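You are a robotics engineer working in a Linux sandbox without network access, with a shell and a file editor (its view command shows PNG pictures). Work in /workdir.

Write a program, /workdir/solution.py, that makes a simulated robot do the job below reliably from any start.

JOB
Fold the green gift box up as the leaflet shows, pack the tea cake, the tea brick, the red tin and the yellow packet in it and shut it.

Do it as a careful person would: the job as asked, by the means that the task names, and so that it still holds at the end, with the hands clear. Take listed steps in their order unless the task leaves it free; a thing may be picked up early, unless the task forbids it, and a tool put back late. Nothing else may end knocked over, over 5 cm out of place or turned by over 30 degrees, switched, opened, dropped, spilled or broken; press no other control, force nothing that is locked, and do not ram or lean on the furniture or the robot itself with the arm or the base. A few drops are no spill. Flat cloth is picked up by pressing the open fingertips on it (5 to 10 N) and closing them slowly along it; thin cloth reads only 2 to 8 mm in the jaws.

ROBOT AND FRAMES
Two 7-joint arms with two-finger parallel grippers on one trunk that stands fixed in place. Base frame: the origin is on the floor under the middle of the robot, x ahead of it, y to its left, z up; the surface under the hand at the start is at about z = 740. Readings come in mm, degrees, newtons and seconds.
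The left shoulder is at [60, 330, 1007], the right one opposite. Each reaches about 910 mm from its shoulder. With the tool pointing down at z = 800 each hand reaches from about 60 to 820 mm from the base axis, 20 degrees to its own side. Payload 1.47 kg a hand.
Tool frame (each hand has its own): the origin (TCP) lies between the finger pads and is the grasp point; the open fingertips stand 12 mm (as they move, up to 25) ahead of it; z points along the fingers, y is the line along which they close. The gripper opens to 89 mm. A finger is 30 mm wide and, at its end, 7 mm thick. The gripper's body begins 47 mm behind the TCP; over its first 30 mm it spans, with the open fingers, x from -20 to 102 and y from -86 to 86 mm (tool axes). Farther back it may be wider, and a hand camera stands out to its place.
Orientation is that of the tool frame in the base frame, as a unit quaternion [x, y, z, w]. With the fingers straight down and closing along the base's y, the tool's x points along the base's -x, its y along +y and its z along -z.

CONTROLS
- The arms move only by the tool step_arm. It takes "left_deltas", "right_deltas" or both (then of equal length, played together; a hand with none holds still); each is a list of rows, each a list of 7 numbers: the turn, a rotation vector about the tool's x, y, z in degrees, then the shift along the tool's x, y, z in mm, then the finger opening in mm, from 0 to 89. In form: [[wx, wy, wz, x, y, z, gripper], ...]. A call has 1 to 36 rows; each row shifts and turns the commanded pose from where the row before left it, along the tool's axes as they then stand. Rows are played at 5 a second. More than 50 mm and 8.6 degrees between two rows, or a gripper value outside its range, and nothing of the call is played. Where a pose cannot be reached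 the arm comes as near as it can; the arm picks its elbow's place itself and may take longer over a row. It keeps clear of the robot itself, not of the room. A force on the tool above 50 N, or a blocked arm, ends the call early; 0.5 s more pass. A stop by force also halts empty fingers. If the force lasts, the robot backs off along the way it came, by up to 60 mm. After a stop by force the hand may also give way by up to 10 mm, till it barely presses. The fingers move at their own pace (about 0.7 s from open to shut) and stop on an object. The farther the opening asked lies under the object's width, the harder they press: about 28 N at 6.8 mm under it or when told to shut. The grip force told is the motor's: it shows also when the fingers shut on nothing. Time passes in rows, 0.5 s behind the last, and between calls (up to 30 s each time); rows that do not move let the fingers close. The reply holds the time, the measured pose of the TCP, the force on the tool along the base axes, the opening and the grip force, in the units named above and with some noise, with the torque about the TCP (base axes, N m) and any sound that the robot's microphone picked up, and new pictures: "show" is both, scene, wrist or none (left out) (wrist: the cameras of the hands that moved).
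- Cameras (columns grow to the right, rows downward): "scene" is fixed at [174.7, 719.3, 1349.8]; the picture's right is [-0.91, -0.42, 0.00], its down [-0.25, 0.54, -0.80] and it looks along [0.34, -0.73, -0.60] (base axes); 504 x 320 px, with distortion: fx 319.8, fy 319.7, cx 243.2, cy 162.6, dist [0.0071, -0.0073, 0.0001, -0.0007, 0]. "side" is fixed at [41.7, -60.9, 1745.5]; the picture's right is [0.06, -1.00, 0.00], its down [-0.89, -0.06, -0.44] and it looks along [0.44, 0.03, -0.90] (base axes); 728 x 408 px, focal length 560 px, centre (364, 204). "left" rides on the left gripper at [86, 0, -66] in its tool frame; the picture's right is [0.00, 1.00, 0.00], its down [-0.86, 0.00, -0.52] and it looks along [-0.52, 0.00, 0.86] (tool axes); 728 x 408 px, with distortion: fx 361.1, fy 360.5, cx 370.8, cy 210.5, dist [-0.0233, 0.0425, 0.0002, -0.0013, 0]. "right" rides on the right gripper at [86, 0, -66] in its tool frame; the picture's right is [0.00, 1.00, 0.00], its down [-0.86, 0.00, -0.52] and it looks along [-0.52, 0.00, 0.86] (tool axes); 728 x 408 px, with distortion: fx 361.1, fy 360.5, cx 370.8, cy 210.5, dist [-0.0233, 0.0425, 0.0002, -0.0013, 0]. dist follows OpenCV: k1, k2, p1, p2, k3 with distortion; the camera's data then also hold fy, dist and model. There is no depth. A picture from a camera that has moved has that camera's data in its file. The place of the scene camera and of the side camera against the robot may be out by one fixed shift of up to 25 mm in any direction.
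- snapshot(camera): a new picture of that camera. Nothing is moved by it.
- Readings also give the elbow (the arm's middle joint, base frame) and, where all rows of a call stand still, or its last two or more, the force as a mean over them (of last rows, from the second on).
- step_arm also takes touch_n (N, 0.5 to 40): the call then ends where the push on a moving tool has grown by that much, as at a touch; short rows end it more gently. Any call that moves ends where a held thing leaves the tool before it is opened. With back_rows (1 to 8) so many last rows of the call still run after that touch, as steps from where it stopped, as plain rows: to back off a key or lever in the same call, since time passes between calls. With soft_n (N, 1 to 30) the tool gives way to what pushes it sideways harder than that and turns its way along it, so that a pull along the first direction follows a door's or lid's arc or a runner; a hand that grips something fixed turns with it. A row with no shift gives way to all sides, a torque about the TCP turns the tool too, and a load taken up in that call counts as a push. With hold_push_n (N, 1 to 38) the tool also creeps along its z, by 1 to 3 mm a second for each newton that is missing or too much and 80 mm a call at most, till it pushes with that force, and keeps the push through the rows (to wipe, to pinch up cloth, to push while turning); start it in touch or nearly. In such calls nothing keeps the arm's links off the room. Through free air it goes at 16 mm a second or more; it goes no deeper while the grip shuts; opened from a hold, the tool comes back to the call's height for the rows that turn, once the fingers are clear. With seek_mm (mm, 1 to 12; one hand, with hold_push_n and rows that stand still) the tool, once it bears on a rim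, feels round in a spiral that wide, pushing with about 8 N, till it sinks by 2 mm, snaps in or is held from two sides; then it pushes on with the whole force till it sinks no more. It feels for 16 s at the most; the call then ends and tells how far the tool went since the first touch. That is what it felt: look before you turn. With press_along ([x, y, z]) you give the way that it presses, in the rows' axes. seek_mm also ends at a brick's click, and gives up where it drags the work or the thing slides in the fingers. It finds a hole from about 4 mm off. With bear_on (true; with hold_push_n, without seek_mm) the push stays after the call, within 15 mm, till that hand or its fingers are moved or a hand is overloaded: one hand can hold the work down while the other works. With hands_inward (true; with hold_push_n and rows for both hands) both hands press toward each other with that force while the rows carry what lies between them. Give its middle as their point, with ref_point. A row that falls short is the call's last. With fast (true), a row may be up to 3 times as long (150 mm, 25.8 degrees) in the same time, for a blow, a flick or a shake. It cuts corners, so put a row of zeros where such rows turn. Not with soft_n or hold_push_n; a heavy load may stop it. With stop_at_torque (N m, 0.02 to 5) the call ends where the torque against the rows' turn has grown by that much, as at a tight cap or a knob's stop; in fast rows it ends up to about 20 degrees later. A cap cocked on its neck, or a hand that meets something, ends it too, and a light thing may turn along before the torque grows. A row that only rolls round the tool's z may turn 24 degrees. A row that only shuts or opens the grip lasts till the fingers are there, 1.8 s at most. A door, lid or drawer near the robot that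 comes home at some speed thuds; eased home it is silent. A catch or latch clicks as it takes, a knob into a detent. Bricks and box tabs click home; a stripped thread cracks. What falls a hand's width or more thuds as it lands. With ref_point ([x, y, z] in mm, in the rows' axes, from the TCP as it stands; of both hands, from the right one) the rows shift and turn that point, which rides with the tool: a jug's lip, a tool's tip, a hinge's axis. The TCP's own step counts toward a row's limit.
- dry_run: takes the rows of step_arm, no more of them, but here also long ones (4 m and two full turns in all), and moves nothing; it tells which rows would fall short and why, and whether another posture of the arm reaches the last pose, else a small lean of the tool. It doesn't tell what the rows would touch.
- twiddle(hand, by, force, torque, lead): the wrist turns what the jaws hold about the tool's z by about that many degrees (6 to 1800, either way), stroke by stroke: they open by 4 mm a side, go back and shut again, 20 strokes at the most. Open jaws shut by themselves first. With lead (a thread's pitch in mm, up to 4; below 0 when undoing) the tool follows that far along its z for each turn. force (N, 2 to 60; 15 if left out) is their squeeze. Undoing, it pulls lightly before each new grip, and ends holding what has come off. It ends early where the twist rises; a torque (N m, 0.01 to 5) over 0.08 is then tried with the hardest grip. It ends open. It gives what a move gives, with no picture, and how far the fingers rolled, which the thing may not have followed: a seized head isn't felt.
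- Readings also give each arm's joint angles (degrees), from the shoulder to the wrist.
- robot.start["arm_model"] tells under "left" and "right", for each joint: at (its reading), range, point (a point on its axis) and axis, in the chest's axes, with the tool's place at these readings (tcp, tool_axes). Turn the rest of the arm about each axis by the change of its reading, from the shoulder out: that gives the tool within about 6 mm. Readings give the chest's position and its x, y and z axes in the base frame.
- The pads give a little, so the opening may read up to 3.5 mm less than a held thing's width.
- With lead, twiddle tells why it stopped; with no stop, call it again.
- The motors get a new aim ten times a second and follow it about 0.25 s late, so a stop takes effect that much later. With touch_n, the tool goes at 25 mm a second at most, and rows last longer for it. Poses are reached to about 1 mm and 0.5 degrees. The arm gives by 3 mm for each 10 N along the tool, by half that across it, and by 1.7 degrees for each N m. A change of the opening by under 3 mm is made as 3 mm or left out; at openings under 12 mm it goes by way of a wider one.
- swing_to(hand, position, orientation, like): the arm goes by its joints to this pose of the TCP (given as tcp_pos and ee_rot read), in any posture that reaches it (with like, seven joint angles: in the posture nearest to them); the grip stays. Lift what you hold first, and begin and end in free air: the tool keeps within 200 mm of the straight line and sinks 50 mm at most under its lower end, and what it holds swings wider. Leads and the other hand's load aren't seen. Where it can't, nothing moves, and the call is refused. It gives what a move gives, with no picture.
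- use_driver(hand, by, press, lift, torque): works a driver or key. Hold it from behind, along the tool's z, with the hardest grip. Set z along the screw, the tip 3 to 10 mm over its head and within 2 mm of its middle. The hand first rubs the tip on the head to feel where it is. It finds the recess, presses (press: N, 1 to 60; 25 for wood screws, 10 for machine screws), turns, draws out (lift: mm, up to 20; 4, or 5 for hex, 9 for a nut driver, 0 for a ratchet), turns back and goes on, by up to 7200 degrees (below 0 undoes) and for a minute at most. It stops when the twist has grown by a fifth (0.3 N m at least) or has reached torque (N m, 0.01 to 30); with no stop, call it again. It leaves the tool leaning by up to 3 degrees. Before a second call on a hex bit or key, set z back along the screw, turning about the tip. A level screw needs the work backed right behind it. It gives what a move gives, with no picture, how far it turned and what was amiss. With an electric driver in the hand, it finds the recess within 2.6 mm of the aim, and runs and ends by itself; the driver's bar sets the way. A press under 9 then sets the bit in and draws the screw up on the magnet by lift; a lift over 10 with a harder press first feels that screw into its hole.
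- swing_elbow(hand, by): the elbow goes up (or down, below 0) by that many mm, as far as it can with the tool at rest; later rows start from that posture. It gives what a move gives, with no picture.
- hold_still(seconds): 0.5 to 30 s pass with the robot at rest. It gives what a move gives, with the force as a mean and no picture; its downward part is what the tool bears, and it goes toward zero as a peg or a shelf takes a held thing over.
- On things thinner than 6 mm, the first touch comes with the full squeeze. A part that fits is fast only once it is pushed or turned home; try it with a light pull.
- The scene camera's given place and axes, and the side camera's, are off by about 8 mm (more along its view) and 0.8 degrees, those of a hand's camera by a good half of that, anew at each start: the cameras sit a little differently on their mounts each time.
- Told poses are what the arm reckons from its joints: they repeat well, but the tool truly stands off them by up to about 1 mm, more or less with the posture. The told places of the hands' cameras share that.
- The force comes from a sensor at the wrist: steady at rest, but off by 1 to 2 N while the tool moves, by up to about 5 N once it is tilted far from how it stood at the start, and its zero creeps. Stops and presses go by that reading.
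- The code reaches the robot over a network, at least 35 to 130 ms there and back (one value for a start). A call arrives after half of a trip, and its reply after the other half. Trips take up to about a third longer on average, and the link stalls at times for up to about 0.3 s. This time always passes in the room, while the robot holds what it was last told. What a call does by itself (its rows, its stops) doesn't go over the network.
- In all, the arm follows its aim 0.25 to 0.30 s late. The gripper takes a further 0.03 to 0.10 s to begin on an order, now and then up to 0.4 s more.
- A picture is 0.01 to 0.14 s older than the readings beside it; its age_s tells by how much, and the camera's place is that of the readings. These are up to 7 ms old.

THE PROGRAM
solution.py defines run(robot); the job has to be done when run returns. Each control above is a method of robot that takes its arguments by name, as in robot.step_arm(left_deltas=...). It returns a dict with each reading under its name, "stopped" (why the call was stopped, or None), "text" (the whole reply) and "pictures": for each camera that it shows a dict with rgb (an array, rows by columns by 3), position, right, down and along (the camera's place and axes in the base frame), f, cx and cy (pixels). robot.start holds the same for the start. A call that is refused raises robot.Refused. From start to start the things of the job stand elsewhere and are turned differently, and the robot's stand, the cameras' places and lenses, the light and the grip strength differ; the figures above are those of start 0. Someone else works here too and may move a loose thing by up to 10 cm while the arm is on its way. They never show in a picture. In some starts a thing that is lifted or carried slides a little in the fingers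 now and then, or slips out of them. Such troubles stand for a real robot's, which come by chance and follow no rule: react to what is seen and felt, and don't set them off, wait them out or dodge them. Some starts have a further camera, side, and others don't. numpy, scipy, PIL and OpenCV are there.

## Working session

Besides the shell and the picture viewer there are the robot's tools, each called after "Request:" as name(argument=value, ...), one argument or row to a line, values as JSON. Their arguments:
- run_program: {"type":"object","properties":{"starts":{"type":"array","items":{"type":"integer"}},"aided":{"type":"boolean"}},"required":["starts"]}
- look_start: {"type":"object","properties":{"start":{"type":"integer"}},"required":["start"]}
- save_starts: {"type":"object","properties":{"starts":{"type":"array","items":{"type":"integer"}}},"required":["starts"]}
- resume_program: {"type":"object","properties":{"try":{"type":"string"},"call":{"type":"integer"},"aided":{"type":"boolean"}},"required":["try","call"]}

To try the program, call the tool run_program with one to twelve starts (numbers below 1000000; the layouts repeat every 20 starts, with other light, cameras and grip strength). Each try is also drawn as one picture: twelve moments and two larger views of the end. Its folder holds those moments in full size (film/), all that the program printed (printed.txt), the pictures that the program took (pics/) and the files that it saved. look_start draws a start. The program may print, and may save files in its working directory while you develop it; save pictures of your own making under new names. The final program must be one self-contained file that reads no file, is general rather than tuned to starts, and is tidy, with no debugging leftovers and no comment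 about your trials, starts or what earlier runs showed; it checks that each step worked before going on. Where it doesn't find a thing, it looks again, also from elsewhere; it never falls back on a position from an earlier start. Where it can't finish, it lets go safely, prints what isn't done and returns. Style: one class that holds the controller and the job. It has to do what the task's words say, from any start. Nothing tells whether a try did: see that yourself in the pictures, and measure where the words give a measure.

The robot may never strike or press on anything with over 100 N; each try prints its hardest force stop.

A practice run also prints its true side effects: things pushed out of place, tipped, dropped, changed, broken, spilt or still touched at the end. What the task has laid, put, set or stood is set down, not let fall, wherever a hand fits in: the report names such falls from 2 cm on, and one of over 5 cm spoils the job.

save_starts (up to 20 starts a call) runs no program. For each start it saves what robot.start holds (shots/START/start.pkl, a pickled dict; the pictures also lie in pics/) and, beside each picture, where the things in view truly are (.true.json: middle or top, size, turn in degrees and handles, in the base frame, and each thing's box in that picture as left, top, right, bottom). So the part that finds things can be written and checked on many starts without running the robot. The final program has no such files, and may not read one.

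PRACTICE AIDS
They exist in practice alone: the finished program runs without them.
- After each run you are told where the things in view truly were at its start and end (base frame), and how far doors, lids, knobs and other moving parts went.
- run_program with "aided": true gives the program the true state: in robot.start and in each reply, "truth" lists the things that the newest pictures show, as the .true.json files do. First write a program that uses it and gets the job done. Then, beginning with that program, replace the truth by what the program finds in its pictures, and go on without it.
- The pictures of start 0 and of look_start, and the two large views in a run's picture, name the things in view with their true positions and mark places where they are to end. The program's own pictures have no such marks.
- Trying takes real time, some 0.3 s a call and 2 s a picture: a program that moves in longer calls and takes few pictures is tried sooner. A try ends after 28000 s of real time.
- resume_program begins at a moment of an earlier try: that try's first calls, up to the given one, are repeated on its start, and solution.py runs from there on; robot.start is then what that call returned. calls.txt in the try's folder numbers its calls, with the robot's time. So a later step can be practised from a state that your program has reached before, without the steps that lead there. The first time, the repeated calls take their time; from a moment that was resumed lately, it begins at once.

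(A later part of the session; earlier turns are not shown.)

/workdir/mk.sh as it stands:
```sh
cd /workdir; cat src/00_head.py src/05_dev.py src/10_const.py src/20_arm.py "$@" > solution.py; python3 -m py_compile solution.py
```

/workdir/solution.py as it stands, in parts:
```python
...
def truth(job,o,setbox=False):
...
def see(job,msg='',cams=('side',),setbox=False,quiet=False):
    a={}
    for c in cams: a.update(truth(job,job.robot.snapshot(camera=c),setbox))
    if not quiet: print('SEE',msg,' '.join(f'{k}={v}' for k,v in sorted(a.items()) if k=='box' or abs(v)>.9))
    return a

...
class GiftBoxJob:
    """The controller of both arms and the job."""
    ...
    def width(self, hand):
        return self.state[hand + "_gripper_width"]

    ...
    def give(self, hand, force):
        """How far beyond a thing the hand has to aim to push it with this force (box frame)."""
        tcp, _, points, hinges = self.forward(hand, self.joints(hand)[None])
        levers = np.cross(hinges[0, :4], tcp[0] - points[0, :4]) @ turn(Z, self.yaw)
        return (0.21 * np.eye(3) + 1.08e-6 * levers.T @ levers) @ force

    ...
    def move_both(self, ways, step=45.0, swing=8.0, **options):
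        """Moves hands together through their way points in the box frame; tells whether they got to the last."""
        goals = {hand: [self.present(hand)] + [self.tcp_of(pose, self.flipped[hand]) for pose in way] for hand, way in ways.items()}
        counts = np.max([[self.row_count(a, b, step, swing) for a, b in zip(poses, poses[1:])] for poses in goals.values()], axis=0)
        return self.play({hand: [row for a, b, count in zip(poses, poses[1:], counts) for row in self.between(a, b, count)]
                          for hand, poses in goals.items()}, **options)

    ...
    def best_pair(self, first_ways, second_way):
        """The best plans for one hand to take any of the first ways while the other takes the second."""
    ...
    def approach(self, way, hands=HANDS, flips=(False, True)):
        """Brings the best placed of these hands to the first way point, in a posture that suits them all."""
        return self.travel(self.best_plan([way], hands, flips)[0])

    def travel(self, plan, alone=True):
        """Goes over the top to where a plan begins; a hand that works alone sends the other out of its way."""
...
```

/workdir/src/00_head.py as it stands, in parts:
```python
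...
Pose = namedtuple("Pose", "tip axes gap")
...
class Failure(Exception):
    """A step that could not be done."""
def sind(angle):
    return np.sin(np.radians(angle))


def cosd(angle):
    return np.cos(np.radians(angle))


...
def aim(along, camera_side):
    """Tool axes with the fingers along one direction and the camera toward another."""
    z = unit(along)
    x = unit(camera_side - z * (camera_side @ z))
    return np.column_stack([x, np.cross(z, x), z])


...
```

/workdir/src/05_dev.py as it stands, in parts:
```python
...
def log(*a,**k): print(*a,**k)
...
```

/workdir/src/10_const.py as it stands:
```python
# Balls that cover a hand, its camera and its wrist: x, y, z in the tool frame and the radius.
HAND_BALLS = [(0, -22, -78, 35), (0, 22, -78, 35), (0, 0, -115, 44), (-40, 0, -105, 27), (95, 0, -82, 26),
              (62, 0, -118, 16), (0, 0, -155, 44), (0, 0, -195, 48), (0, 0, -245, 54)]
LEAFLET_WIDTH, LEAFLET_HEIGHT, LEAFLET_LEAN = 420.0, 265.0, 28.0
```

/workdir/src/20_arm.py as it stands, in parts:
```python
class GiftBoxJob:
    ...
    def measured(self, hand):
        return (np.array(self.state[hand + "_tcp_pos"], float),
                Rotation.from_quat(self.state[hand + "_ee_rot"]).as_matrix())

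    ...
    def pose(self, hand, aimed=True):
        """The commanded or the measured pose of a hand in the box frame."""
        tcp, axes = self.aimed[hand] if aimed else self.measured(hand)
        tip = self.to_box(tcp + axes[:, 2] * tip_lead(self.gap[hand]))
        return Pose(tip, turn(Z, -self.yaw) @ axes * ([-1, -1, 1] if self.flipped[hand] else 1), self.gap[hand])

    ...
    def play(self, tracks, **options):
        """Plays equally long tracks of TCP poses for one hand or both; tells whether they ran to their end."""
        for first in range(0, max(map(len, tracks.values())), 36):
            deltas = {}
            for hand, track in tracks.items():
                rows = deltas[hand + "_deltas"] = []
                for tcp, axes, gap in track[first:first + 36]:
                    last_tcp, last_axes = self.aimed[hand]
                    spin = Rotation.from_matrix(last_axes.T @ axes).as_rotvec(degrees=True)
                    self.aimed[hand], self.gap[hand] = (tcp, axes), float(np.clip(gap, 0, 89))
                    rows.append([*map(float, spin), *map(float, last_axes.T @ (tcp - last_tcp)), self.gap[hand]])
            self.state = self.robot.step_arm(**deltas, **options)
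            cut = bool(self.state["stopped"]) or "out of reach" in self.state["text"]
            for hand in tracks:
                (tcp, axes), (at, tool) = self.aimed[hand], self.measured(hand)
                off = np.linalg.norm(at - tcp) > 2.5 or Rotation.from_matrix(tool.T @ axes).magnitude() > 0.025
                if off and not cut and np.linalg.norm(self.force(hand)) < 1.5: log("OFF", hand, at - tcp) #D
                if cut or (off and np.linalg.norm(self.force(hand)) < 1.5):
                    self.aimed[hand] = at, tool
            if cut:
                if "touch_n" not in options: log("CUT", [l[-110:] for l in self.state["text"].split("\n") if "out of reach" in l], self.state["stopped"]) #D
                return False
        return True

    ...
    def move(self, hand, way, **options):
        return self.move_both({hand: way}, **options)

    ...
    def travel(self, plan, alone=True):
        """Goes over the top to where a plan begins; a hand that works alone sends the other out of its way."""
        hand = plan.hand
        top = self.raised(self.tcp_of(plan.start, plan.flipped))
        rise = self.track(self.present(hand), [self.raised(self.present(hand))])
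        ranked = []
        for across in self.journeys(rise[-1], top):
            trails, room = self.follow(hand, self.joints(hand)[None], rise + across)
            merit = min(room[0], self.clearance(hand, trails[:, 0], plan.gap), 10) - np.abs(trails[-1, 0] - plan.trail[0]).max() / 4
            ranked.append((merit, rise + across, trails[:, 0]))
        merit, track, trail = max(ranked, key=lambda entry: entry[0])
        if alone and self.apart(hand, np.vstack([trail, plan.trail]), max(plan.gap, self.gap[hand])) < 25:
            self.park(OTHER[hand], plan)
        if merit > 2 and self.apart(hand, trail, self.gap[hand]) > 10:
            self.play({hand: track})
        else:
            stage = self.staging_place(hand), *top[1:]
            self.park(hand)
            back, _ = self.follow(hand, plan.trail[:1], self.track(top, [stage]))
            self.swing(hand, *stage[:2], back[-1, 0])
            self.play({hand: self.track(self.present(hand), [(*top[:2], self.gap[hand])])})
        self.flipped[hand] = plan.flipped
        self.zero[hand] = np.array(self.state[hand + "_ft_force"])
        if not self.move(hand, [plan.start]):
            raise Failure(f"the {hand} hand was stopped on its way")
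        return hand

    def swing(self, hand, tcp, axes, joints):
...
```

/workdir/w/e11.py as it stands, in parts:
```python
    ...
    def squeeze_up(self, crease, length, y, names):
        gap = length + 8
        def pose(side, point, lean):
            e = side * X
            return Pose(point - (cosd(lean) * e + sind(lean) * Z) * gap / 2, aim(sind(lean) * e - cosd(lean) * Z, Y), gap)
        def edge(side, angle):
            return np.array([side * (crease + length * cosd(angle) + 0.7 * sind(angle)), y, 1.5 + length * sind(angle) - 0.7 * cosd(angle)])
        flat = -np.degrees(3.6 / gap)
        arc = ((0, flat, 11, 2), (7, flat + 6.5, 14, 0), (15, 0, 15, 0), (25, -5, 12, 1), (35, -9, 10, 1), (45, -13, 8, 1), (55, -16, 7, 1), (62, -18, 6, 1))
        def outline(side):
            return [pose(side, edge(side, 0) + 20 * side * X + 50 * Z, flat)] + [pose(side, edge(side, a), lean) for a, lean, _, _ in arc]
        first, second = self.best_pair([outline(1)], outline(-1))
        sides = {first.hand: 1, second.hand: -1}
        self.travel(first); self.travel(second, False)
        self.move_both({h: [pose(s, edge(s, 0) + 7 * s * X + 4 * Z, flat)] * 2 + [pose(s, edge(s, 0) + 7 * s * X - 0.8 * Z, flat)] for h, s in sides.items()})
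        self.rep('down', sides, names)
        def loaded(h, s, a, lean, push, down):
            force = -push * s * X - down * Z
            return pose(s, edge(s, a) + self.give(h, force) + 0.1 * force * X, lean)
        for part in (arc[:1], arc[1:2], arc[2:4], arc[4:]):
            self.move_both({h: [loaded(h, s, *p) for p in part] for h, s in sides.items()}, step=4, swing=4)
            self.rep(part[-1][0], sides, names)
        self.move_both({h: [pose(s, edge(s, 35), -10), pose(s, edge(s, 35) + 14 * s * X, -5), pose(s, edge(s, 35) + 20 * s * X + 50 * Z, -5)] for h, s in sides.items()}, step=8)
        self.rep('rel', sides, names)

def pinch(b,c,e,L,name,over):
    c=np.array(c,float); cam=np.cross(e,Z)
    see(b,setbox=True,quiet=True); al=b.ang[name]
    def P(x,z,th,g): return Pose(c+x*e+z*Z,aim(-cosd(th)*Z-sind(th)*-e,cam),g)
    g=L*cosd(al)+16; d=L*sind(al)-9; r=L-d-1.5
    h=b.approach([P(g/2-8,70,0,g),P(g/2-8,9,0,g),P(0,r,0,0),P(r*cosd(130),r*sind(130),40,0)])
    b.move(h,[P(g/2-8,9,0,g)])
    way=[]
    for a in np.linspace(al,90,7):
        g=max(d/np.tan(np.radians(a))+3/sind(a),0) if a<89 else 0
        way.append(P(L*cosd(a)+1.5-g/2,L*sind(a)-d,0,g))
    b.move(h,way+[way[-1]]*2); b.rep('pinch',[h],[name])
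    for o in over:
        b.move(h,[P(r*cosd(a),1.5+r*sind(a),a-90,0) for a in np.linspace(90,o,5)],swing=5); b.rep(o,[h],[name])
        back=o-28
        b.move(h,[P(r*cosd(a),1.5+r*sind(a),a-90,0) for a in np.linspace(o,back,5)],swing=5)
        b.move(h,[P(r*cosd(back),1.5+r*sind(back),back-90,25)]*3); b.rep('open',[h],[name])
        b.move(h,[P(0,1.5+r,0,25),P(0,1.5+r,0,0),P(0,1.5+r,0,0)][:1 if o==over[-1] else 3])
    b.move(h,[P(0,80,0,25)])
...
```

```bash
cd /workdir && python3 - <<'EOF'
s=open('src/20_arm.py').read()
i=s.index("            for hand in tracks:\n                (tcp, axes), (at, tool)")
j=s.index("            if cut:\n                if \"touch_n\"")
s=s[:i]+s[j:]
s=s.replace('''            if cut:
                if "touch_n"''','''            if cut:
                self.aimed.update({hand: self.measured(hand) for hand in tracks})
                if "touch_n"''')
s=s.replace('''        self.zero[hand] = np.array(self.state[hand + "_ft_force"])
        if not self.move(hand, [plan.start]):
            raise Failure(f"the {hand} hand was stopped on its way")
        return hand
''','''        if not self.move(hand, [plan.start] * 4):
            raise Failure(f"the {hand} hand was stopped on its way")
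        log("arrived", hand, self.measured(hand)[0] - self.aimed[hand][0]) if np.linalg.norm(self.measured(hand)[0] - self.aimed[hand][0]) > 1.5 else 0 #D
        self.zero[hand], self.aimed[hand] = np.array(self.state[hand + "_ft_force"]), self.measured(hand)
        return hand
''')
open('src/20_arm.py','w').write(s)
s=open('w/e11.py').read()
s=s.replace("def pose(side, point, lean):","def pose(side, point, lean, gap=gap):")
s=s.replace("+ 0.1 * force * X, lean)","+ 0.1 * force * X, lean, gap + 4 * (a > 7))")
s=s.replace("[pose(s, edge(s, 35), -10), pose(s, edge(s, 35) + 14 * s * X, -5), pose(s, edge(s, 35) + 20 * s * X + 50 * Z, -5)]","[pose(s, edge(s, 35), -10, gap + 4), pose(s, edge(s, 35) + 14 * s * X, -5, gap + 4), pose(s, edge(s, 35) + 20 * s * X + 50 * Z, -5, gap + 4)]")
open('w/e11.py','w').write(s)
EOF
sh mk.sh w/e11.py
```

```text
(no output)
```

Request:
run_program(
  starts=[0],
  aided=true,
)

```text
start 0: the program ran to its end; ended at 77 s after 53 calls; force stops 0; side effects: none; picture: runs/021_start0/film.png
truly, at the start (base frame, mm): green gift box middle [443.0, 84.0, 741.0], turned -177.0 degrees; tea cake middle [552.0, 333.0, 750.0], turned -88.0 degrees; green gift box inside top [444.0, 83.0, 743.0], turned -177.0 degrees; tea brick middle [517.0, -395.0, 749.0], turned 95.0 degrees; red tin middle [378.0, 382.0, 750.0], turned 154.0 degrees; yellow packet middle [354.0, -461.0, 750.0], turned 141.0 degrees; green gift box front wall middle [438.0, 189.0, 741.0], turned to -0.0 degrees (shut 90.0, open 0.0); green gift box wall top middle [437.0, 216.0, 741.0], turned to -0.0 degrees (shut 90.0, open 0.0); green gift box inner wall middle [436.0, 243.0, 741.0], turned to 0.0 degrees (shut 90.0, open 0.0); green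 gift box right front ear middle [328.0, 186.0, 741.0], turned to -0.0 degrees (shut 90.0, open 0.0); green gift box lid middle [453.0, -121.0, 741.0], turned to 0.0 degrees (shut 90.0, open 0.0); green gift box lid flap middle [458.0, -216.0, 741.0], turned to 0.0 degrees (shut 90.0, open 0.0); green gift box left front ear middle [548.0, 197.0, 741.0], turned to -0.0 degrees (shut 90.0, open 0.0); green gift box right lid wing middle [354.0, -129.0, 741.0], turned to 0.0 degrees (shut 90.0, open 0.0); green gift box right side middle [333.0, 79.0, 741.0], turned to 0.0 degrees (shut 90.0, open 0.0); green gift box left lid wing middle [554.0, -119.0, 741.0], turned to 0.0 degrees (shut 90.0, open 0.0)
truly, at the end (base frame, mm): green gift box middle [410.0, 81.0, 742.0], turned -177.0 degrees; tea cake middle [552.0, 333.0, 750.0], turned -88.0 degrees; green gift box inside top [410.0, 79.0, 743.0], turned -177.0 degrees; tea brick middle [517.0, -395.0, 749.0], turned 95.0 degrees; red tin middle [378.0, 382.0, 750.0], turned 154.0 degrees; yellow packet middle [354.0, -461.0, 750.0], turned 141.0 degrees; green gift box left side middle [520.0, 87.0, 748.0], turned to 15.3 degrees (shut 90.0, open 0.0); green gift box left back ear middle [525.0, -18.0, 748.0], turned to -0.0 degrees (shut 90.0, open 0.0); green gift box left front ear middle [513.0, 194.0, 748.0], turned to -0.1 degrees (shut 90.0, open 0.0); gift box leaflet middle [744.0, 98.0, 873.0], turned -102.0 degrees; green gift box back wall middle [416.0, -25.0, 742.0], turned to -0.1 degrees (shut 90.0, open 0.0); green gift box front wall middle [404.0, 186.0, 742.0], turned to 0.1 degrees (shut 90.0, open 0.0); green gift box wall top middle [403.0, 212.0, 742.0], turned to 0.0 degrees (shut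 90.0, open 0.0); green gift box inner wall middle [401.0, 239.0, 742.0], turned to 0.0 degrees (shut 90.0, open 0.0); green gift box left lid wing middle [522.0, -122.0, 742.0], turned to 0.3 degrees (shut 90.0, open 0.0); green gift box right side middle [300.0, 74.0, 744.0], turned to 4.9 degrees (shut 90.0, open 0.0)
truly, parts that move: green gift box front wall turns from 90 (shut) to 0 (open) degrees: -0 at the start, -0.1 to 0.1 on the way, 0.1 at the end; green gift box wall top turns from 90 (shut) to 0 (open) degrees: -0 at the start, -0 to -0 on the way, 0 at the end; green gift box inner wall turns from 90 (shut) to 0 (open) degrees: 0 at the start, 0 to 0 on the way, 0 at the end; green gift box right front ear turns from 90 (shut) to 0 (open) degrees: -0 at the start, -0.1 to -0 on the way, -0.1 at the end; green gift box lid turns from 90 (shut) to 0 (open) degrees: 0 at the start, 0 to 0.2 on the way, 0.1 at the end; green gift box lid flap turns from 90 (shut) to 0 (open) degrees: 0 at the start, 0 to 0 on the way, 0 at the end; green gift box left front ear turns from 90 (shut) to 0 (open) degrees: -0 at the start, -0.1 to -0 on the way, -0.1 at the end; green gift box right lid wing turns from 90 (shut) to 0 (open) degrees: 0 at the start, 0 to 0 on the way, 0 at the end
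pair 3 ('left', 24, 24)
arrived right [-2.  -0.7 -3.1]
down l [113.   -0.5   2.4] F[ 0.6 -1.1  3.7] g56.4 r [-113.1   -0.1    2. ] F[0.  0.4 0.7] g56.0 RS=0.0 LS=0.0 (443.0, 84.0, 741.0, -177.0, 0)
0 l [104.   -0.5   2. ] F[8.3 0.2 1.9] g57.6 r [-104.3   -1.5    1.4] F[-9.1  0.4  1.8] g57.6 RS=-0.0 LS=-0.0 (443.0, 84.0, 741.0, -177.0, 0)
7 l [103.3  -0.5   5. ] F[13.1 -0.1  2.7] g57.2 r [-104.    -0.8    5.1] F[-12.7  -0.2   0.5] g56.8 RS=7.7 LS=8.4 (444.0, 84.0, 741.0, -177.0, 0)
25 l [101.3  -1.5  21.1] F[15.3  0.6 -0.5] g62.0 r [-100.3    0.2   23.4] F[-14.6  -0.2  -0.1] g62.4 RS=7.9 LS=8.0 (443.0, 84.0, 755.0, -178.0, 1)
62 l [77.2 -0.3 52.1] F[-0.1  0.  -0.1] g59.2 r [-76.5  -1.4  49.6] F[ 0.4  0.3 -0.3] g60.0 RS=2.6 LS=14.2 (460.0, 83.0, 742.0, -177.0, 0)
rel l [115.8  -0.3  80.9] F[ 0.1 -0.2 -0.1] g59.2 r [-116.4    0.    80.8] F[-0.1  0.3  0. ] g60.0 RS=2.6 LS=14.2 (460.0, 83.0, 742.0, -177.0, 0)
plan left 25 True 0
pinch l [88.3 -0.4 54. ] F[0.  0.  0.3] g0.0 RS=2.6 (460.0, 83.0, 742.0, -177.0, 0)
100 l [77.4  0.3 53.1] F[-0.3 -0.3  0.5] g0.0 RS=2.6 (460.0, 83.0, 742.0, -177.0, 0)
open l [103.1  -0.2  51.9] F[-0.2  0.2 -0.1] g24.8 RS=2.6 (460.0, 83.0, 742.0, -177.0, 0)
110 l [68.4  0.3 50.8] F[-0.  -0.2  1. ] g0.0 RS=2.6 (460.0, 83.0, 742.0, -177.0, 0)
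open l [93.8  0.5 53.8] F[-0.1 -0.1 -0.1] g24.8 RS=2.6 (460.0, 83.0, 742.0, -177.0, 0)
plan left 24 False 0
pinch l [-88.9  -0.2  44.7] F[0.  0.1 0. ] g7.6 LS=28.1 (427.0, 81.0, 753.0, -177.0, 6)
CUT [] stopped in row 9 (left hand): the held thing left the tool; the commanded pose is now the measured one
115 l [-68.9  -0.1  40.8] F[ 0.2  0.2 -0.6] g0.0 LS=15.3 (410.0, 81.0, 742.0, -177.0, 0)
open l [-88.8   0.1  44.3] F[ 0.2 -0.   0.1] g24.8 LS=15.3 (410.0, 81.0, 742.0, -177.0, 0)
```

```bash
cd /workdir && python3 - <<'EOF'
s=open('w/e11.py').read()
s=s.replace("((0, flat, 11, 2), (7, flat + 6.5, 14, 0), (15, 0, 15, 0), (25, -5, 12, 1), (35, -9, 10, 1), (45, -13, 8, 1), (55, -16, 7, 1), (62, -18, 6, 1))","((0, flat, 14, 2), (8, flat + 7, 21, 1), (16, 2, 24, 2), (25, -3, 19, 3), (35, -8, 14, 3), (45, -13, 10, 2), (55, -16, 8, 2), (62, -18, 7, 2))")
s=s.replace("(arc[:1], arc[1:2], arc[2:4], arc[4:])","(arc[:2], arc[2:3], arc[3:4], arc[4:6], arc[6:])").replace("a > 7","a > 8")
s=s.replace("al=b.ang[name]","al=b.ang[name]\n    if al<20: return")
open('w/e11.py','w').write(s)
EOF
sh mk.sh w/e11.py
```

```text
(no output)
```

Request:
run_program(
  starts=[0],
  aided=true,
)

```text
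start 0: the program ran to its end; ended at 30 s after 22 calls; force stops 0; side effects: none; picture: runs/022_start0/film.png
truly, at the start (base frame, mm): green gift box middle [443.0, 84.0, 741.0], turned -177.0 degrees; tea cake middle [552.0, 333.0, 750.0], turned -88.0 degrees; green gift box inside top [444.0, 83.0, 743.0], turned -177.0 degrees; tea brick middle [517.0, -395.0, 749.0], turned 95.0 degrees; red tin middle [378.0, 382.0, 750.0], turned 154.0 degrees; yellow packet middle [354.0, -461.0, 750.0], turned 141.0 degrees; green gift box front wall middle [438.0, 189.0, 741.0], turned to -0.0 degrees (shut 90.0, open 0.0); green gift box wall top middle [437.0, 216.0, 741.0], turned to -0.0 degrees (shut 90.0, open 0.0); green gift box inner wall middle [436.0, 243.0, 741.0], turned to 0.0 degrees (shut 90.0, open 0.0); green gift box right front ear middle [328.0, 186.0, 741.0], turned to -0.0 degrees (shut 90.0, open 0.0); green gift box lid middle [453.0, -121.0, 741.0], turned to 0.0 degrees (shut 90.0, open 0.0); green gift box lid flap middle [458.0, -216.0, 741.0], turned to 0.0 degrees (shut 90.0, open 0.0); green gift box left front ear middle [548.0, 197.0, 741.0], turned to -0.0 degrees (shut 90.0, open 0.0); green gift box right lid wing middle [354.0, -129.0, 741.0], turned to 0.0 degrees (shut 90.0, open 0.0); green gift box right side middle [333.0, 79.0, 741.0], turned to 0.0 degrees (shut 90.0, open 0.0); green gift box left lid wing middle [554.0, -119.0, 741.0], turned to 0.0 degrees (shut 90.0, open 0.0)
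truly, at the end (base frame, mm): green gift box middle [439.0, 84.0, 742.0], turned -177.0 degrees; tea cake middle [552.0, 333.0, 750.0], turned -88.0 degrees; green gift box inside top [439.0, 82.0, 743.0], turned -177.0 degrees; tea brick middle [517.0, -395.0, 749.0], turned 95.0 degrees; red tin middle [378.0, 382.0, 750.0], turned 154.0 degrees; yellow packet middle [354.0, -461.0, 750.0], turned 141.0 degrees; green gift box right side middle [330.0, 78.0, 748.0], turned to 15.6 degrees (shut 90.0, open 0.0); green gift box left side middle [548.0, 90.0, 748.0], turned to 17.0 degrees (shut 90.0, open 0.0); green gift box right back ear middle [335.0, -26.0, 748.0], turned to 0.0 degrees (shut 90.0, open 0.0); green gift box left back ear middle [553.0, -15.0, 748.0], turned to 0.0 degrees (shut 90.0, open 0.0); green gift box right front ear middle [324.0, 186.0, 748.0], turned to 0.0 degrees (shut 90.0, open 0.0); green gift box left front ear middle [542.0, 197.0, 748.0], turned to 0.0 degrees (shut 90.0, open 0.0); gift box leaflet middle [744.0, 98.0, 873.0], turned -102.0 degrees; green gift box front wall middle [433.0, 189.0, 742.0], turned to 0.0 degrees (shut 90.0, open 0.0); green gift box back wall middle [444.0, -21.0, 742.0], turned to -0.0 degrees (shut 90.0, open 0.0); green gift box wall top middle [432.0, 216.0, 742.0], turned to -0.0 degrees (shut 90.0, open 0.0)
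truly, parts that move: green gift box front wall turns from 90 (shut) to 0 (open) degrees: -0 at the start, -0 to 0.1 on the way, 0 at the end; green gift box wall top turns from 90 (shut) to 0 (open) degrees: -0 at the start, -0 to -0 on the way, -0 at the end; green gift box inner wall turns from 90 (shut) to 0 (open) degrees: 0 at the start, 0 to 0 on the way, -0 at the end; green gift box right front ear turns from 90 (shut) to 0 (open) degrees: -0 at the start, -0 to -0 on the way, 0 at the end; green gift box lid turns from 90 (shut) to 0 (open) degrees: 0 at the start, 0 to 0 on the way, 0 at the end; green gift box lid flap turns from 90 (shut) to 0 (open) degrees: 0 at the start, 0 to 0 on the way, 0 at the end; green gift box left front ear turns from 90 (shut) to 0 (open) degrees: -0 at the start, -0 to -0 on the way, 0 at the end; green gift box right lid wing turns from 90 (shut) to 0 (open) degrees: 0 at the start, 0 to 0 on the way, 0 at the end
pair 0 ('left', 24, 24)
arrived right [ 0.6 -0.6 -2.7]
down l [112.1  -0.5   2.7] F[-0.1 -1.3  3.3] g56.0 r [-113.6    0.6    2.5] F[-0.1  0.3  0.3] g56.0 RS=0.0 LS=0.0 (443.0, 84.0, 741.0, -177.0, 0)
8 l [103.   -0.9   5.5] F[19.  -0.2  2.2] g57.6 r [-102.6   -1.6    5.9] F[-18.3   1.1   1.1] g58.8 RS=8.7 LS=10.9 (443.0, 85.0, 741.0, -178.0, 0)
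16 l [98.4 -1.5 12.6] F[20.4 -0.1  2.3] g63.2 r [-98.4  -1.9  12.6] F[-20.3   1.    2.5] g62.8 RS=17.6 LS=19.1 (443.0, 85.0, 741.0, -178.0, 0)
25 l [96.1 -1.5 22.2] F[15.1  0.3  2.1] g62.4 r [-96.2  -2.3  21.6] F[-14.9   0.2   3.5] g62.0 RS=25.8 LS=26.9 (443.0, 85.0, 741.0, -178.0, 0)
45 l [85.  -0.4 42.2] F[ 0.4  0.3 -0.2] g64.0 r [-82.6  -2.8  37.1] F[-0.3  0.8  0.1] g59.2 RS=15.6 LS=17.0 (439.0, 84.0, 742.0, -177.0, 0)
62 l [76.7 -0.3 52.9] F[ 0.   0.3 -0.3] g59.2 r [-76.1  -2.3  49.4] F[0.  0.3 0.4] g59.2 RS=15.6 LS=17.0 (439.0, 84.0, 742.0, -177.0, 0)
rel l [115.3  -0.3  80.8] F[-0.2  0.  -0.3] g59.2 r [-115.9    0.2   81.7] F[0.4 0.5 0. ] g59.2 RS=15.6 LS=17.0 (439.0, 84.0, 742.0, -177.0, 0)
```

```bash
cd /workdir && cat > src/30_fold.py <<'EOF'

    # ---- folding

    @staticmethod
    def at_edge(flap, angle, lean, gap, below=0.0, offset=0.0):
        """An open hand whose outer finger meets a flap's edge with its pad, so far above the fingertip."""
        radial, normal = cosd(angle) * flap.out + sind(angle) * Z, cosd(angle) * Z - sind(angle) * flap.out
        along, across = sind(lean) * flap.out - cosd(lean) * Z, cosd(lean) * flap.out + sind(lean) * Z
        edge = flap.crease + flap.length * radial - (1.5 if below else 0.7) * normal
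        return Pose(edge + below * along - across * gap / 2 + offset, aim(along, np.cross(flap.out, Z)), gap)

    def on_edge(self, hand, flap, angle, lean, gap, below, inward, upward):
        """The same, pushing toward the crease and round it with these forces."""
        force = upward * (cosd(angle) * Z - sind(angle) * flap.out) - inward * (cosd(angle) * flap.out + sind(angle) * Z)
        return self.at_edge(flap, angle, lean, gap, below, self.give(hand, force) + 0.1 * (force @ flap.out) * flap.out)

    def squeeze_up(self, flaps):
        """Raises two opposite flaps from the table by pushing their edges toward each other."""
        gap = flaps[0].length + 8
        flat = -np.degrees(3.6 / gap)
        first = ((0, flat, gap, 0, 14, -2), (8, flat + 7, gap, 0, 21, 2), (16, 2, gap + 4, 0, 24, 4),
                 (25, -3, gap + 4, 0, 21, 4), (35, -8, gap + 4, 0, 19, 4), (45, -13, gap + 4, 0, 18, 4))
        second = ((15, -6, gap, 10, 3, 0), (25, -8, gap, 10, 7, 2), (35, -10, 40, 10, 8, 4), (50, -12, 32, 10, 6, 4),
                  (65, -12, 24, 10, 4, 4), (85, -12, 24, 10, 2, 4))
        outlines = [[self.at_edge(flap, 0, flat, gap, 0, 15 * flap.out + 50 * Z)] + [self.at_edge(flap, *step[:4]) for step in first + second[:3]]
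                    for flap in flaps]
        plans = self.best_pair(outlines[:1], outlines[1])
        work = {self.travel(plans[0]): flaps[0], self.travel(plans[1], alone=False): flaps[1]}
        names = [f.name for f in flaps] #D
        self.move_both({hand: [self.at_edge(flap, 0, flat, gap, 0, 7 * flap.out + lift * Z) for lift in (4, 4, -1, -1)]
                        for hand, flap in work.items()})
        self.move_both({hand: [self.on_edge(hand, flap, *step) for step in first] for hand, flap in work.items()}, step=4, swing=4)
        self.rep('first', work, names) #D
        self.move_both({hand: [self.on_edge(hand, flap, 30, -8, gap + 4, 0, 3, 0), self.at_edge(flap, 20, -6, gap + 4, 0, 12 * flap.out),
                               self.at_edge(flap, 15, -6, gap, 10, 10 * flap.out)] for hand, flap in work.items()}, step=8)
        self.rep('rel', work, names) #D
        self.move_both({hand: [self.on_edge(hand, flap, *step) for step in second] for hand, flap in work.items()}, step=6, swing=4)
        self.rep('second', work, names) #D
        self.move_both({hand: [self.at_edge(flap, 55, -6, 40, 10, 4 * flap.out + lift * Z) for lift in (0, 40)] for hand, flap in work.items()}, step=12)
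        self.rep('rel', work, names) #D

    @staticmethod
    def on_face(flap, angle, gap, depth=14.0):
        """A hand that is in line with a flap and has its edge so deep between the fingers."""
        radial = cosd(angle) * flap.out + sind(angle) * Z
        return Pose(flap.crease + (flap.length - depth) * radial, aim(-radial, np.cross(flap.out, Z)), gap)

    def crease(self, flap, now, overfold):
        """Takes a raised flap by its faces and turns it past the upright, so that it springs back to it."""
        start = self.on_face(flap, max(now, 70), 44)
        start = Pose(self.on_face(flap, now, 0, 7).tip - 9 * Z, start.axes, 44)
        arc = [self.on_face(flap, angle, 0) for angle in np.linspace(max(now, 70), overfold, 6)]
        hand = self.approach([Pose(start.tip + 40 * Z, start.axes, 44), start, *arc])
        self.move(hand, [start, self.on_face(flap, max(now, 70), 20), arc[0], arc[0]], step=15)
        self.rep('pinch', [hand], [flap.name]) #D
        self.move(hand, arc[1:] + [arc[-1]], swing=5)
        self.rep('over', [hand], [flap.name]) #D
        rest = overfold - 24
        self.move(hand, [self.on_face(flap, rest, 0), self.on_face(flap, rest, 30), self.on_face(flap, rest, 30, -30)], step=20, swing=5)
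        self.rep('open', [hand], [flap.name]) #D
EOF
cat >> src/00_head.py <<'EOF'
# A panel on a level crease: a point on the crease, the way it points while flat and its length.
Flap = namedtuple("Flap", "name crease out length")
EOF
cat >> src/10_const.py <<'EOF'

SIDES = [Flap("RS", np.array([86.5, 0, 1.5]), X, 47.5), Flap("LS", np.array([-86.5, 0, 1.5]), -X, 47.5)]
WINGS = [Flap("RW", np.array([82, 219, 1.5]), X, 39), Flap("LW", np.array([-82, 219, 1.5]), -X, 39)]


EOF
cat > src/90_dev.py <<'EOF'

    def rep(self, m, hands, names): #D
        a = see(self, quiet=True) #D
        print(m, *[f"{h[0]} {self.pose(h, False).tip} F{self.force(h)} g{self.width(h)}" for h in hands], *[f"{n}={self.ang.get(n)}" for n in names], a.get('box')) #D

EOF
cat > mk.sh <<'EOF'
cd /workdir; cat src/[0-9]*.py "$@" > solution.py; python3 -m py_compile solution.py
EOF
cat > w/e12.py <<'EOF'
def run(robot):
    b=GiftBoxJob(robot); truth(b,robot.start,True)
    b.squeeze_up(SIDES)
    for f,o in zip(SIDES,(108,114)):
        see(b,setbox=True,quiet=True); b.crease(f,b.ang[f.name],o)
EOF
sh mk.sh w/e12.py
```

```text
(no output)
```

Request:
run_program(
  starts=[0],
  aided=true,
)

```text
start 0: the program ran to its end; ended at 62 s after 35 calls; force stops 0; side effects: none; picture: runs/023_start0/film.png
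truly, at the start (base frame, mm): green gift box middle [443.0, 84.0, 741.0], turned -177.0 degrees; tea cake middle [552.0, 333.0, 750.0], turned -88.0 degrees; green gift box inside top [444.0, 83.0, 743.0], turned -177.0 degrees; tea brick middle [517.0, -395.0, 749.0], turned 95.0 degrees; red tin middle [378.0, 382.0, 750.0], turned 154.0 degrees; yellow packet middle [354.0, -461.0, 750.0], turned 141.0 degrees; green gift box front wall middle [438.0, 189.0, 741.0], turned to -0.0 degrees (shut 90.0, open 0.0); green gift box wall top middle [437.0, 216.0, 741.0], turned to -0.0 degrees (shut 90.0, open 0.0); green gift box inner wall middle [436.0, 243.0, 741.0], turned to 0.0 degrees (shut 90.0, open 0.0); green gift box right front ear middle [328.0, 186.0, 741.0], turned to -0.0 degrees (shut 90.0, open 0.0); green gift box lid middle [453.0, -121.0, 741.0], turned to 0.0 degrees (shut 90.0, open 0.0); green gift box lid flap middle [458.0, -216.0, 741.0], turned to 0.0 degrees (shut 90.0, open 0.0); green gift box left front ear middle [548.0, 197.0, 741.0], turned to -0.0 degrees (shut 90.0, open 0.0); green gift box right lid wing middle [354.0, -129.0, 741.0], turned to 0.0 degrees (shut 90.0, open 0.0); green gift box right side middle [333.0, 79.0, 741.0], turned to 0.0 degrees (shut 90.0, open 0.0); green gift box left lid wing middle [554.0, -119.0, 741.0], turned to 0.0 degrees (shut 90.0, open 0.0)
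truly, at the end (base frame, mm): green gift box middle [432.0, 81.0, 742.0], turned -176.0 degrees; tea cake middle [552.0, 333.0, 750.0], turned -88.0 degrees; green gift box inside top [432.0, 79.0, 743.0], turned -176.0 degrees; tea brick middle [517.0, -395.0, 749.0], turned 95.0 degrees; red tin middle [378.0, 382.0, 750.0], turned 154.0 degrees; yellow packet middle [354.0, -461.0, 750.0], turned 141.0 degrees; green gift box left side middle [542.0, 89.0, 742.0], turned to -0.2 degrees (shut 90.0, open 0.0); green gift box left front ear middle [534.0, 196.0, 742.0], turned to 0.1 degrees (shut 90.0, open 0.0); green gift box left back ear middle [549.0, -15.0, 742.0], turned to 0.2 degrees (shut 90.0, open 0.0); green gift box front wall middle [424.0, 186.0, 742.0], turned to 0.0 degrees (shut 90.0, open 0.0); green gift box back wall middle [439.0, -24.0, 742.0], turned to -0.1 degrees (shut 90.0, open 0.0); green gift box wall top middle [422.0, 213.0, 742.0], turned to 0.0 degrees (shut 90.0, open 0.0); gift box leaflet middle [744.0, 98.0, 873.0], turned -102.0 degrees; green gift box inner wall middle [421.0, 239.0, 742.0], turned to 0.0 degrees (shut 90.0, open 0.0); green gift box right side middle [322.0, 73.0, 742.0], turned to -0.0 degrees (shut 90.0, open 0.0); green gift box left lid wing middle [546.0, -120.0, 742.0], turned to 0.0 degrees (shut 90.0, open 0.0)
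truly, parts that move: green gift box front wall turns from 90 (shut) to 0 (open) degrees: -0 at the start, -0 to -0 on the way, 0 at the end; green gift box wall top turns from 90 (shut) to 0 (open) degrees: -0 at the start, -0 to -0 on the way, 0 at the end; green gift box inner wall turns from 90 (shut) to 0 (open) degrees: 0 at the start, 0 to 0 on the way, 0 at the end; green gift box right front ear turns from 90 (shut) to 0 (open) degrees: -0 at the start, -0 to 0.2 on the way, 0.2 at the end; green gift box lid turns from 90 (shut) to 0 (open) degrees: 0 at the start, 0 to 0 on the way, 0 at the end; green gift box lid flap turns from 90 (shut) to 0 (open) degrees: 0 at the start, 0 to 0 on the way, 0 at the end; green gift box left front ear turns from 90 (shut) to 0 (open) degrees: -0 at the start, -0 to 0.1 on the way, 0.1 at the end; green gift box right lid wing turns from 90 (shut) to 0 (open) degrees: 0 at the start, 0 to 0 on the way, 0 at the end
pair -0 ('left', 24, 24)
arrived right [-1.2  1.   1.4]
first l [82.6 -2.3 40. ] F[ 0.3 -0.2  0. ] g60.0 r [-77.4  -3.7  30.2] F[0.2 0.6 0.1] g59.6 RS=0.0 LS=0.8 (430.0, 85.0, 741.0, -176.0, 0)
rel l [113.9  -0.1   6.4] F[ 0.4 -0.9  3.7] g56.0 r [-113.7   -0.1    5.7] F[ 0.1  0.1 -0.2] g55.6 RS=-0.1 LS=0.8 (430.0, 85.0, 742.0, -176.0, 0)
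second l [75.2 -0.9 41.4] F[ 0.3 -0.2 -0.2] g24.0 r [-74.8  -1.   39.1] F[0.2 0.2 0.3] g24.4 RS=-0.0 LS=0.8 (437.0, 84.0, 742.0, -176.0, 0)
rel l [97.5 -0.4 71.8] F[ 0.5  0.1 -0.2] g40.0 r [-98.2  -0.4  71.6] F[ 0.   0.2 -0.1] g40.4 RS=-0.0 LS=0.8 (437.0, 84.0, 742.0, -176.0, 0)
plan right 24 False 0
pinch r [97.8  0.  33.3] F[ 0.2 -0.   0. ] g0.0 RS=-0.1 (441.0, 84.0, 742.0, -176.0, 0)
over r [76.2 -0.2 32.6] F[0.1 0.1 0.2] g0.0 RS=-0.1 (441.0, 84.0, 742.0, -176.0, 0)
open r [94.8 -0.3 78. ] F[ 0.3 -0.1 -0.1] g30.0 RS=-0.1 (441.0, 84.0, 742.0, -176.0, 0)
plan left 24 False 0
pinch l [-98.8  -0.2  32.9] F[-0.1  0.  -0.2] g0.0 LS=-0.2 (432.0, 81.0, 742.0, -176.0, 0)
over l [-73.3  -0.3  31.9] F[ 0.1  0.6 -0.8] g0.0 LS=-0.2 (432.0, 81.0, 742.0, -176.0, 0)
open l [-86.9  -0.2  79.1] F[ 0.2  0.2 -0.7] g30.0 LS=-0.2 (432.0, 81.0, 742.0, -176.0, 0)
```

```bash
cd /workdir && python3 - <<'EOF'
s=open('src/30_fold.py').read()
s=s.replace('''        flat = -np.degrees(3.6 / gap)
        first = ((0, flat, gap, 0, 14, -2), (8, flat + 7, gap, 0, 21, 2), (16,''','''        flat = -6
        first = ((0, -np.degrees(3.6 / gap), gap, 0, 18, -2), (8, 3, gap, 0, 21, 2), (16,''')
s=s.replace('''        self.move_both({hand: [self.at_edge(flap, 0, flat, gap, 0, 7 * flap.out + lift * Z) for lift in (4, 4, -1, -1)]
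                        for hand, flap in work.items()})
''','''        self.move_both({hand: [self.at_edge(flap, 0, flat, gap, 0, 7 * flap.out + lift * Z) for lift in (4, 4, -1.5, -1.5)]
                        for hand, flap in work.items()})
        self.rep('down', work, names) #D
        self.move_both({hand: [self.at_edge(flap, 0, flat, gap, 0, -1.5 * Z), self.on_edge(hand, flap, 0, flat, gap, 0, 16, -5)] for hand, flap in work.items()}, step=4)
        self.rep('in', work, names) #D
''')
open('src/30_fold.py','w').write(s)
EOF
sh mk.sh w/e12.py
```

```text
(no output)
```

Request:
run_program(
  starts=[0],
  aided=true,
)

```text
start 0: the program ran to its end; ended at 82 s after 45 calls; force stops 0; side effects: none; picture: runs/024_start0/film.png
truly, at the start (base frame, mm): green gift box middle [443.0, 84.0, 741.0], turned -177.0 degrees; tea cake middle [552.0, 333.0, 750.0], turned -88.0 degrees; green gift box inside top [444.0, 83.0, 743.0], turned -177.0 degrees; tea brick middle [517.0, -395.0, 749.0], turned 95.0 degrees; red tin middle [378.0, 382.0, 750.0], turned 154.0 degrees; yellow packet middle [354.0, -461.0, 750.0], turned 141.0 degrees; green gift box front wall middle [438.0, 189.0, 741.0], turned to -0.0 degrees (shut 90.0, open 0.0); green gift box wall top middle [437.0, 216.0, 741.0], turned to -0.0 degrees (shut 90.0, open 0.0); green gift box inner wall middle [436.0, 243.0, 741.0], turned to 0.0 degrees (shut 90.0, open 0.0); green gift box right front ear middle [328.0, 186.0, 741.0], turned to -0.0 degrees (shut 90.0, open 0.0); green gift box lid middle [453.0, -121.0, 741.0], turned to 0.0 degrees (shut 90.0, open 0.0); green gift box lid flap middle [458.0, -216.0, 741.0], turned to 0.0 degrees (shut 90.0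, open 0.0); green gift box left front ear middle [548.0, 197.0, 741.0], turned to -0.0 degrees (shut 90.0, open 0.0); green gift box right lid wing middle [354.0, -129.0, 741.0], turned to 0.0 degrees (shut 90.0, open 0.0); green gift box right side middle [333.0, 79.0, 741.0], turned to 0.0 degrees (shut 90.0, open 0.0); green gift box left lid wing middle [554.0, -119.0, 741.0], turned to 0.0 degrees (shut 90.0, open 0.0)
truly, at the end (base frame, mm): green gift box middle [407.0, 137.0, 742.0], turned -164.0 degrees; tea cake middle [552.0, 333.0, 750.0], turned -88.0 degrees; green gift box inside top [408.0, 135.0, 743.0], turned -164.0 degrees; tea brick middle [517.0, -395.0, 749.0], turned 95.0 degrees; red tin middle [378.0, 382.0, 750.0], turned 154.0 degrees; yellow packet middle [354.0, -461.0, 750.0], turned 141.0 degrees; green gift box left side middle [508.0, 166.0, 756.0], turned to 36.8 degrees (shut 90.0, open 0.0); green gift box left back ear middle [537.0, 65.0, 756.0], turned to 0.0 degrees (shut 90.0, open 0.0); green gift box left front ear middle [478.0, 269.0, 756.0], turned to 0.0 degrees (shut 90.0, open 0.0); green gift box front wall middle [378.0, 238.0, 742.0], turned to 0.5 degrees (shut 90.0, open 0.0); green gift box back wall middle [436.0, 35.0, 742.0], turned to -0.0 degrees (shut 90.0, open 0.0); green gift box wall top middle [370.0, 263.0, 742.0], turned to 1.2 degrees (shut 90.0, open 0.0); green gift box inner wall middle [363.0, 289.0, 743.0], turned to 1.1 degrees (shut 90.0, open 0.0); green gift box right side middle [305.0, 107.0, 755.0], turned to 34.7 degrees (shut 90.0, open 0.0); green gift box left lid wing middle [561.0, -36.0, 742.0], turned to 0.4 degrees (shut 90.0, open 0.0); gift box leaflet middle [744.0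, 98.0, 873.0], turned -102.0 degrees
truly, parts that move: green gift box front wall turns from 90 (shut) to 0 (open) degrees: -0 at the start, -0 to 0.7 on the way, 0.5 at the end; green gift box wall top turns from 90 (shut) to 0 (open) degrees: -0 at the start, -0 to 1.2 on the way, 1.2 at the end; green gift box inner wall turns from 90 (shut) to 0 (open) degrees: 0 at the start, 0 to 1.1 on the way, 1.1 at the end; green gift box right front ear turns from 90 (shut) to 0 (open) degrees: -0 at the start, -0 to -0 on the way, -0 at the end; green gift box lid turns from 90 (shut) to 0 (open) degrees: 0 at the start, 0 to 0.1 on the way, -0 at the end; green gift box lid flap turns from 90 (shut) to 0 (open) degrees: 0 at the start, 0 to 0 on the way, 0 at the end; green gift box left front ear turns from 90 (shut) to 0 (open) degrees: -0 at the start, -0 to -0 on the way, 0 at the end; green gift box right lid wing turns from 90 (shut) to 0 (open) degrees: 0 at the start, 0 to 0.1 on the way, 0.1 at the end
pair 21 ('right', 24, 16)
arrived right [-2.1  0.2  1. ]
arrived left [-1.5 -1.3 -0.3]
down r [114.   -0.1   3.3] F[0.4 0.6 2. ] g56.0 l [-114.4   -0.1    3.3] F[ 0.4 -1.3  3.1] g56.0 RS=0.0 LS=0.0 (443.0, 84.0, 741.0, -177.0, 0)
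in r [103.4   1.9   2.7] F[12.8 -0.2  1. ] g58.4 l [-104.8    0.9    2.7] F[-12.5  -1.9   4.6] g58.4 RS=-0.0 LS=-0.0 (444.0, 83.0, 742.0, -177.0, 0)
first r [88.3  2.2 40.5] F[12.5  1.   6.3] g62.0 l [-88.5   0.3  38.7] F[-12.7  -2.5   6.4] g62.0 RS=46.6 LS=43.2 (443.0, 84.0, 741.0, -177.0, 0)
rel r [114.9  -0.4   5.3] F[0.2 0.1 0.2] g55.6 l [-113.7   -0.4    4.9] F[-0.  -0.1  0. ] g55.6 RS=20.1 LS=18.1 (443.0, 84.0, 742.0, -177.0, 0)
second r [77.9  0.2 41. ] F[ 4.5  0.4 -0.1] g24.8 l [-77.8   0.1  40.4] F[-4.5 -0.8 -0.1] g24.8 RS=95.3 LS=78.2 (438.0, 84.0, 745.0, -177.0, 0)
rel r [98.   0.2 71.6] F[ 1.2  0.3 -0.1] g39.6 l [-98.8  -0.4  71.4] F[-0.8 -0.5 -0.4] g40.0 RS=52.5 LS=42.4 (441.0, 89.0, 789.0, -177.0, 8)
plan right 24 False 0
arrived right [-1.3  0.8  0.9]
pinch r [98.1  0.  33.4] F[ 0.3 -0.   0.2] g0.0 RS=34.4 (428.0, 144.0, 741.0, -165.0, 0)
over r [76.1 -0.1 32.9] F[ 0.6 -0.2  0. ] g0.0 RS=34.4 (428.0, 144.0, 741.0, -165.0, 0)
open r [94.8  0.1 78.3] F[ 0.1  0.1 -0.2] g30.0 RS=34.4 (428.0, 144.0, 741.0, -165.0, 0)
plan left 24 False 0
pinch l [-98.4  -0.3  33.2] F[-0.2  0.1 -0.4] g0.0 LS=36.8 (407.0, 137.0, 742.0, -164.0, 0)
over l [-73.1  -0.2  31.4] F[-0.2  0.8 -1.3] g0.0 LS=36.8 (407.0, 137.0, 742.0, -164.0, 0)
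open l [-86.7  -0.4  79.2] F[-0.5  0.1 -0.4] g30.0 LS=36.8 (407.0, 137.0, 742.0, -164.0, 0)
```

```bash
cd /workdir && python3 - <<'EOF'
s=open('src/30_fold.py').read()
s=s.replace("(65, -12, 24, 10, 4, 4), (85, -12, 24, 10, 2, 4))","(65, -12, 24, 10, 5, 3), (78, -12, 24, 10, 4, 3))")
s=s.replace("[self.at_edge(flap, 55, -6, 40, 10, 4 * flap.out + lift * Z) for lift in (0, 40)]","[self.at_edge(flap, 55, -8, 32, 10), *(self.at_edge(flap, 30, -6, 40, 10, 12 * flap.out + lift * Z) for lift in (0, 50))]")
i=s.index("    @staticmethod\n    def on_face")
s=s[:i]+'''    @staticmethod
    def on_face(flap, angle, gap, depth=20.0, slant=None):
        """A hand with a flap's edge so deep between its fingers, in line with the flap or at another slant."""
        radial, slant = cosd(angle) * flap.out + sind(angle) * Z, angle if slant is None else slant
        return Pose(flap.crease + (flap.length - depth) * radial,
                    aim(-cosd(slant) * flap.out - sind(slant) * Z, np.cross(flap.out, Z)), gap)

    def pinch_way(self, flap, now):
        slant = max(now, 60)
        around = self.on_face(flap, now, 36, slant=slant)
        return [around._replace(tip=around.tip - 40 * around.axes[:, 2]), around, around._replace(gap=15),
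                self.on_face(flap, (now + slant) / 2, 7, slant=slant), self.on_face(flap, slant, 0), self.on_face(flap, slant, 0)]
'''
open('src/30_fold.py','w').write(s)
EOF
cat > w/e12.py <<'EOF'
def crease(b,flap,overfold,hold=0):
    see(b,setbox=True,quiet=True); now=b.ang[flap.name]
    way=b.pinch_way(flap,now); arc=[b.on_face(flap,a,0) for a in np.linspace(max(now,60),overfold,8)]
    h=b.approach(way+arc)
    b.move(h,way[1:],step=12); b.rep('pinch',[h],[flap.name])
    b.move(h,arc[1:]+[arc[-1]],swing=5); b.rep('over',[h],[flap.name]); print(b.state[h+'_torque'])
    if hold: b.robot.hold_still(seconds=hold); b.rest(h); print(b.state[h+'_torque'])
    rest=max(60,overfold*.55)
    b.move(h,[b.on_face(flap,a,0) for a in np.linspace(overfold,rest,6)]+[b.on_face(flap,rest,40)]*3+[b.on_face(flap,rest,40,-30)],step=20,swing=6)
    b.rep('open',[h],[flap.name])
def run(robot):
    b=GiftBoxJob(robot); truth(b,robot.start,True)
    b.squeeze_up(SIDES)
    crease(b,SIDES[0],100); crease(b,SIDES[0],120); crease(b,SIDES[0],135)
    crease(b,SIDES[1],120,20)
    robot.hold_still(seconds=30); see(b)
EOF
sh mk.sh w/e12.py
```

```text
(no output)
```

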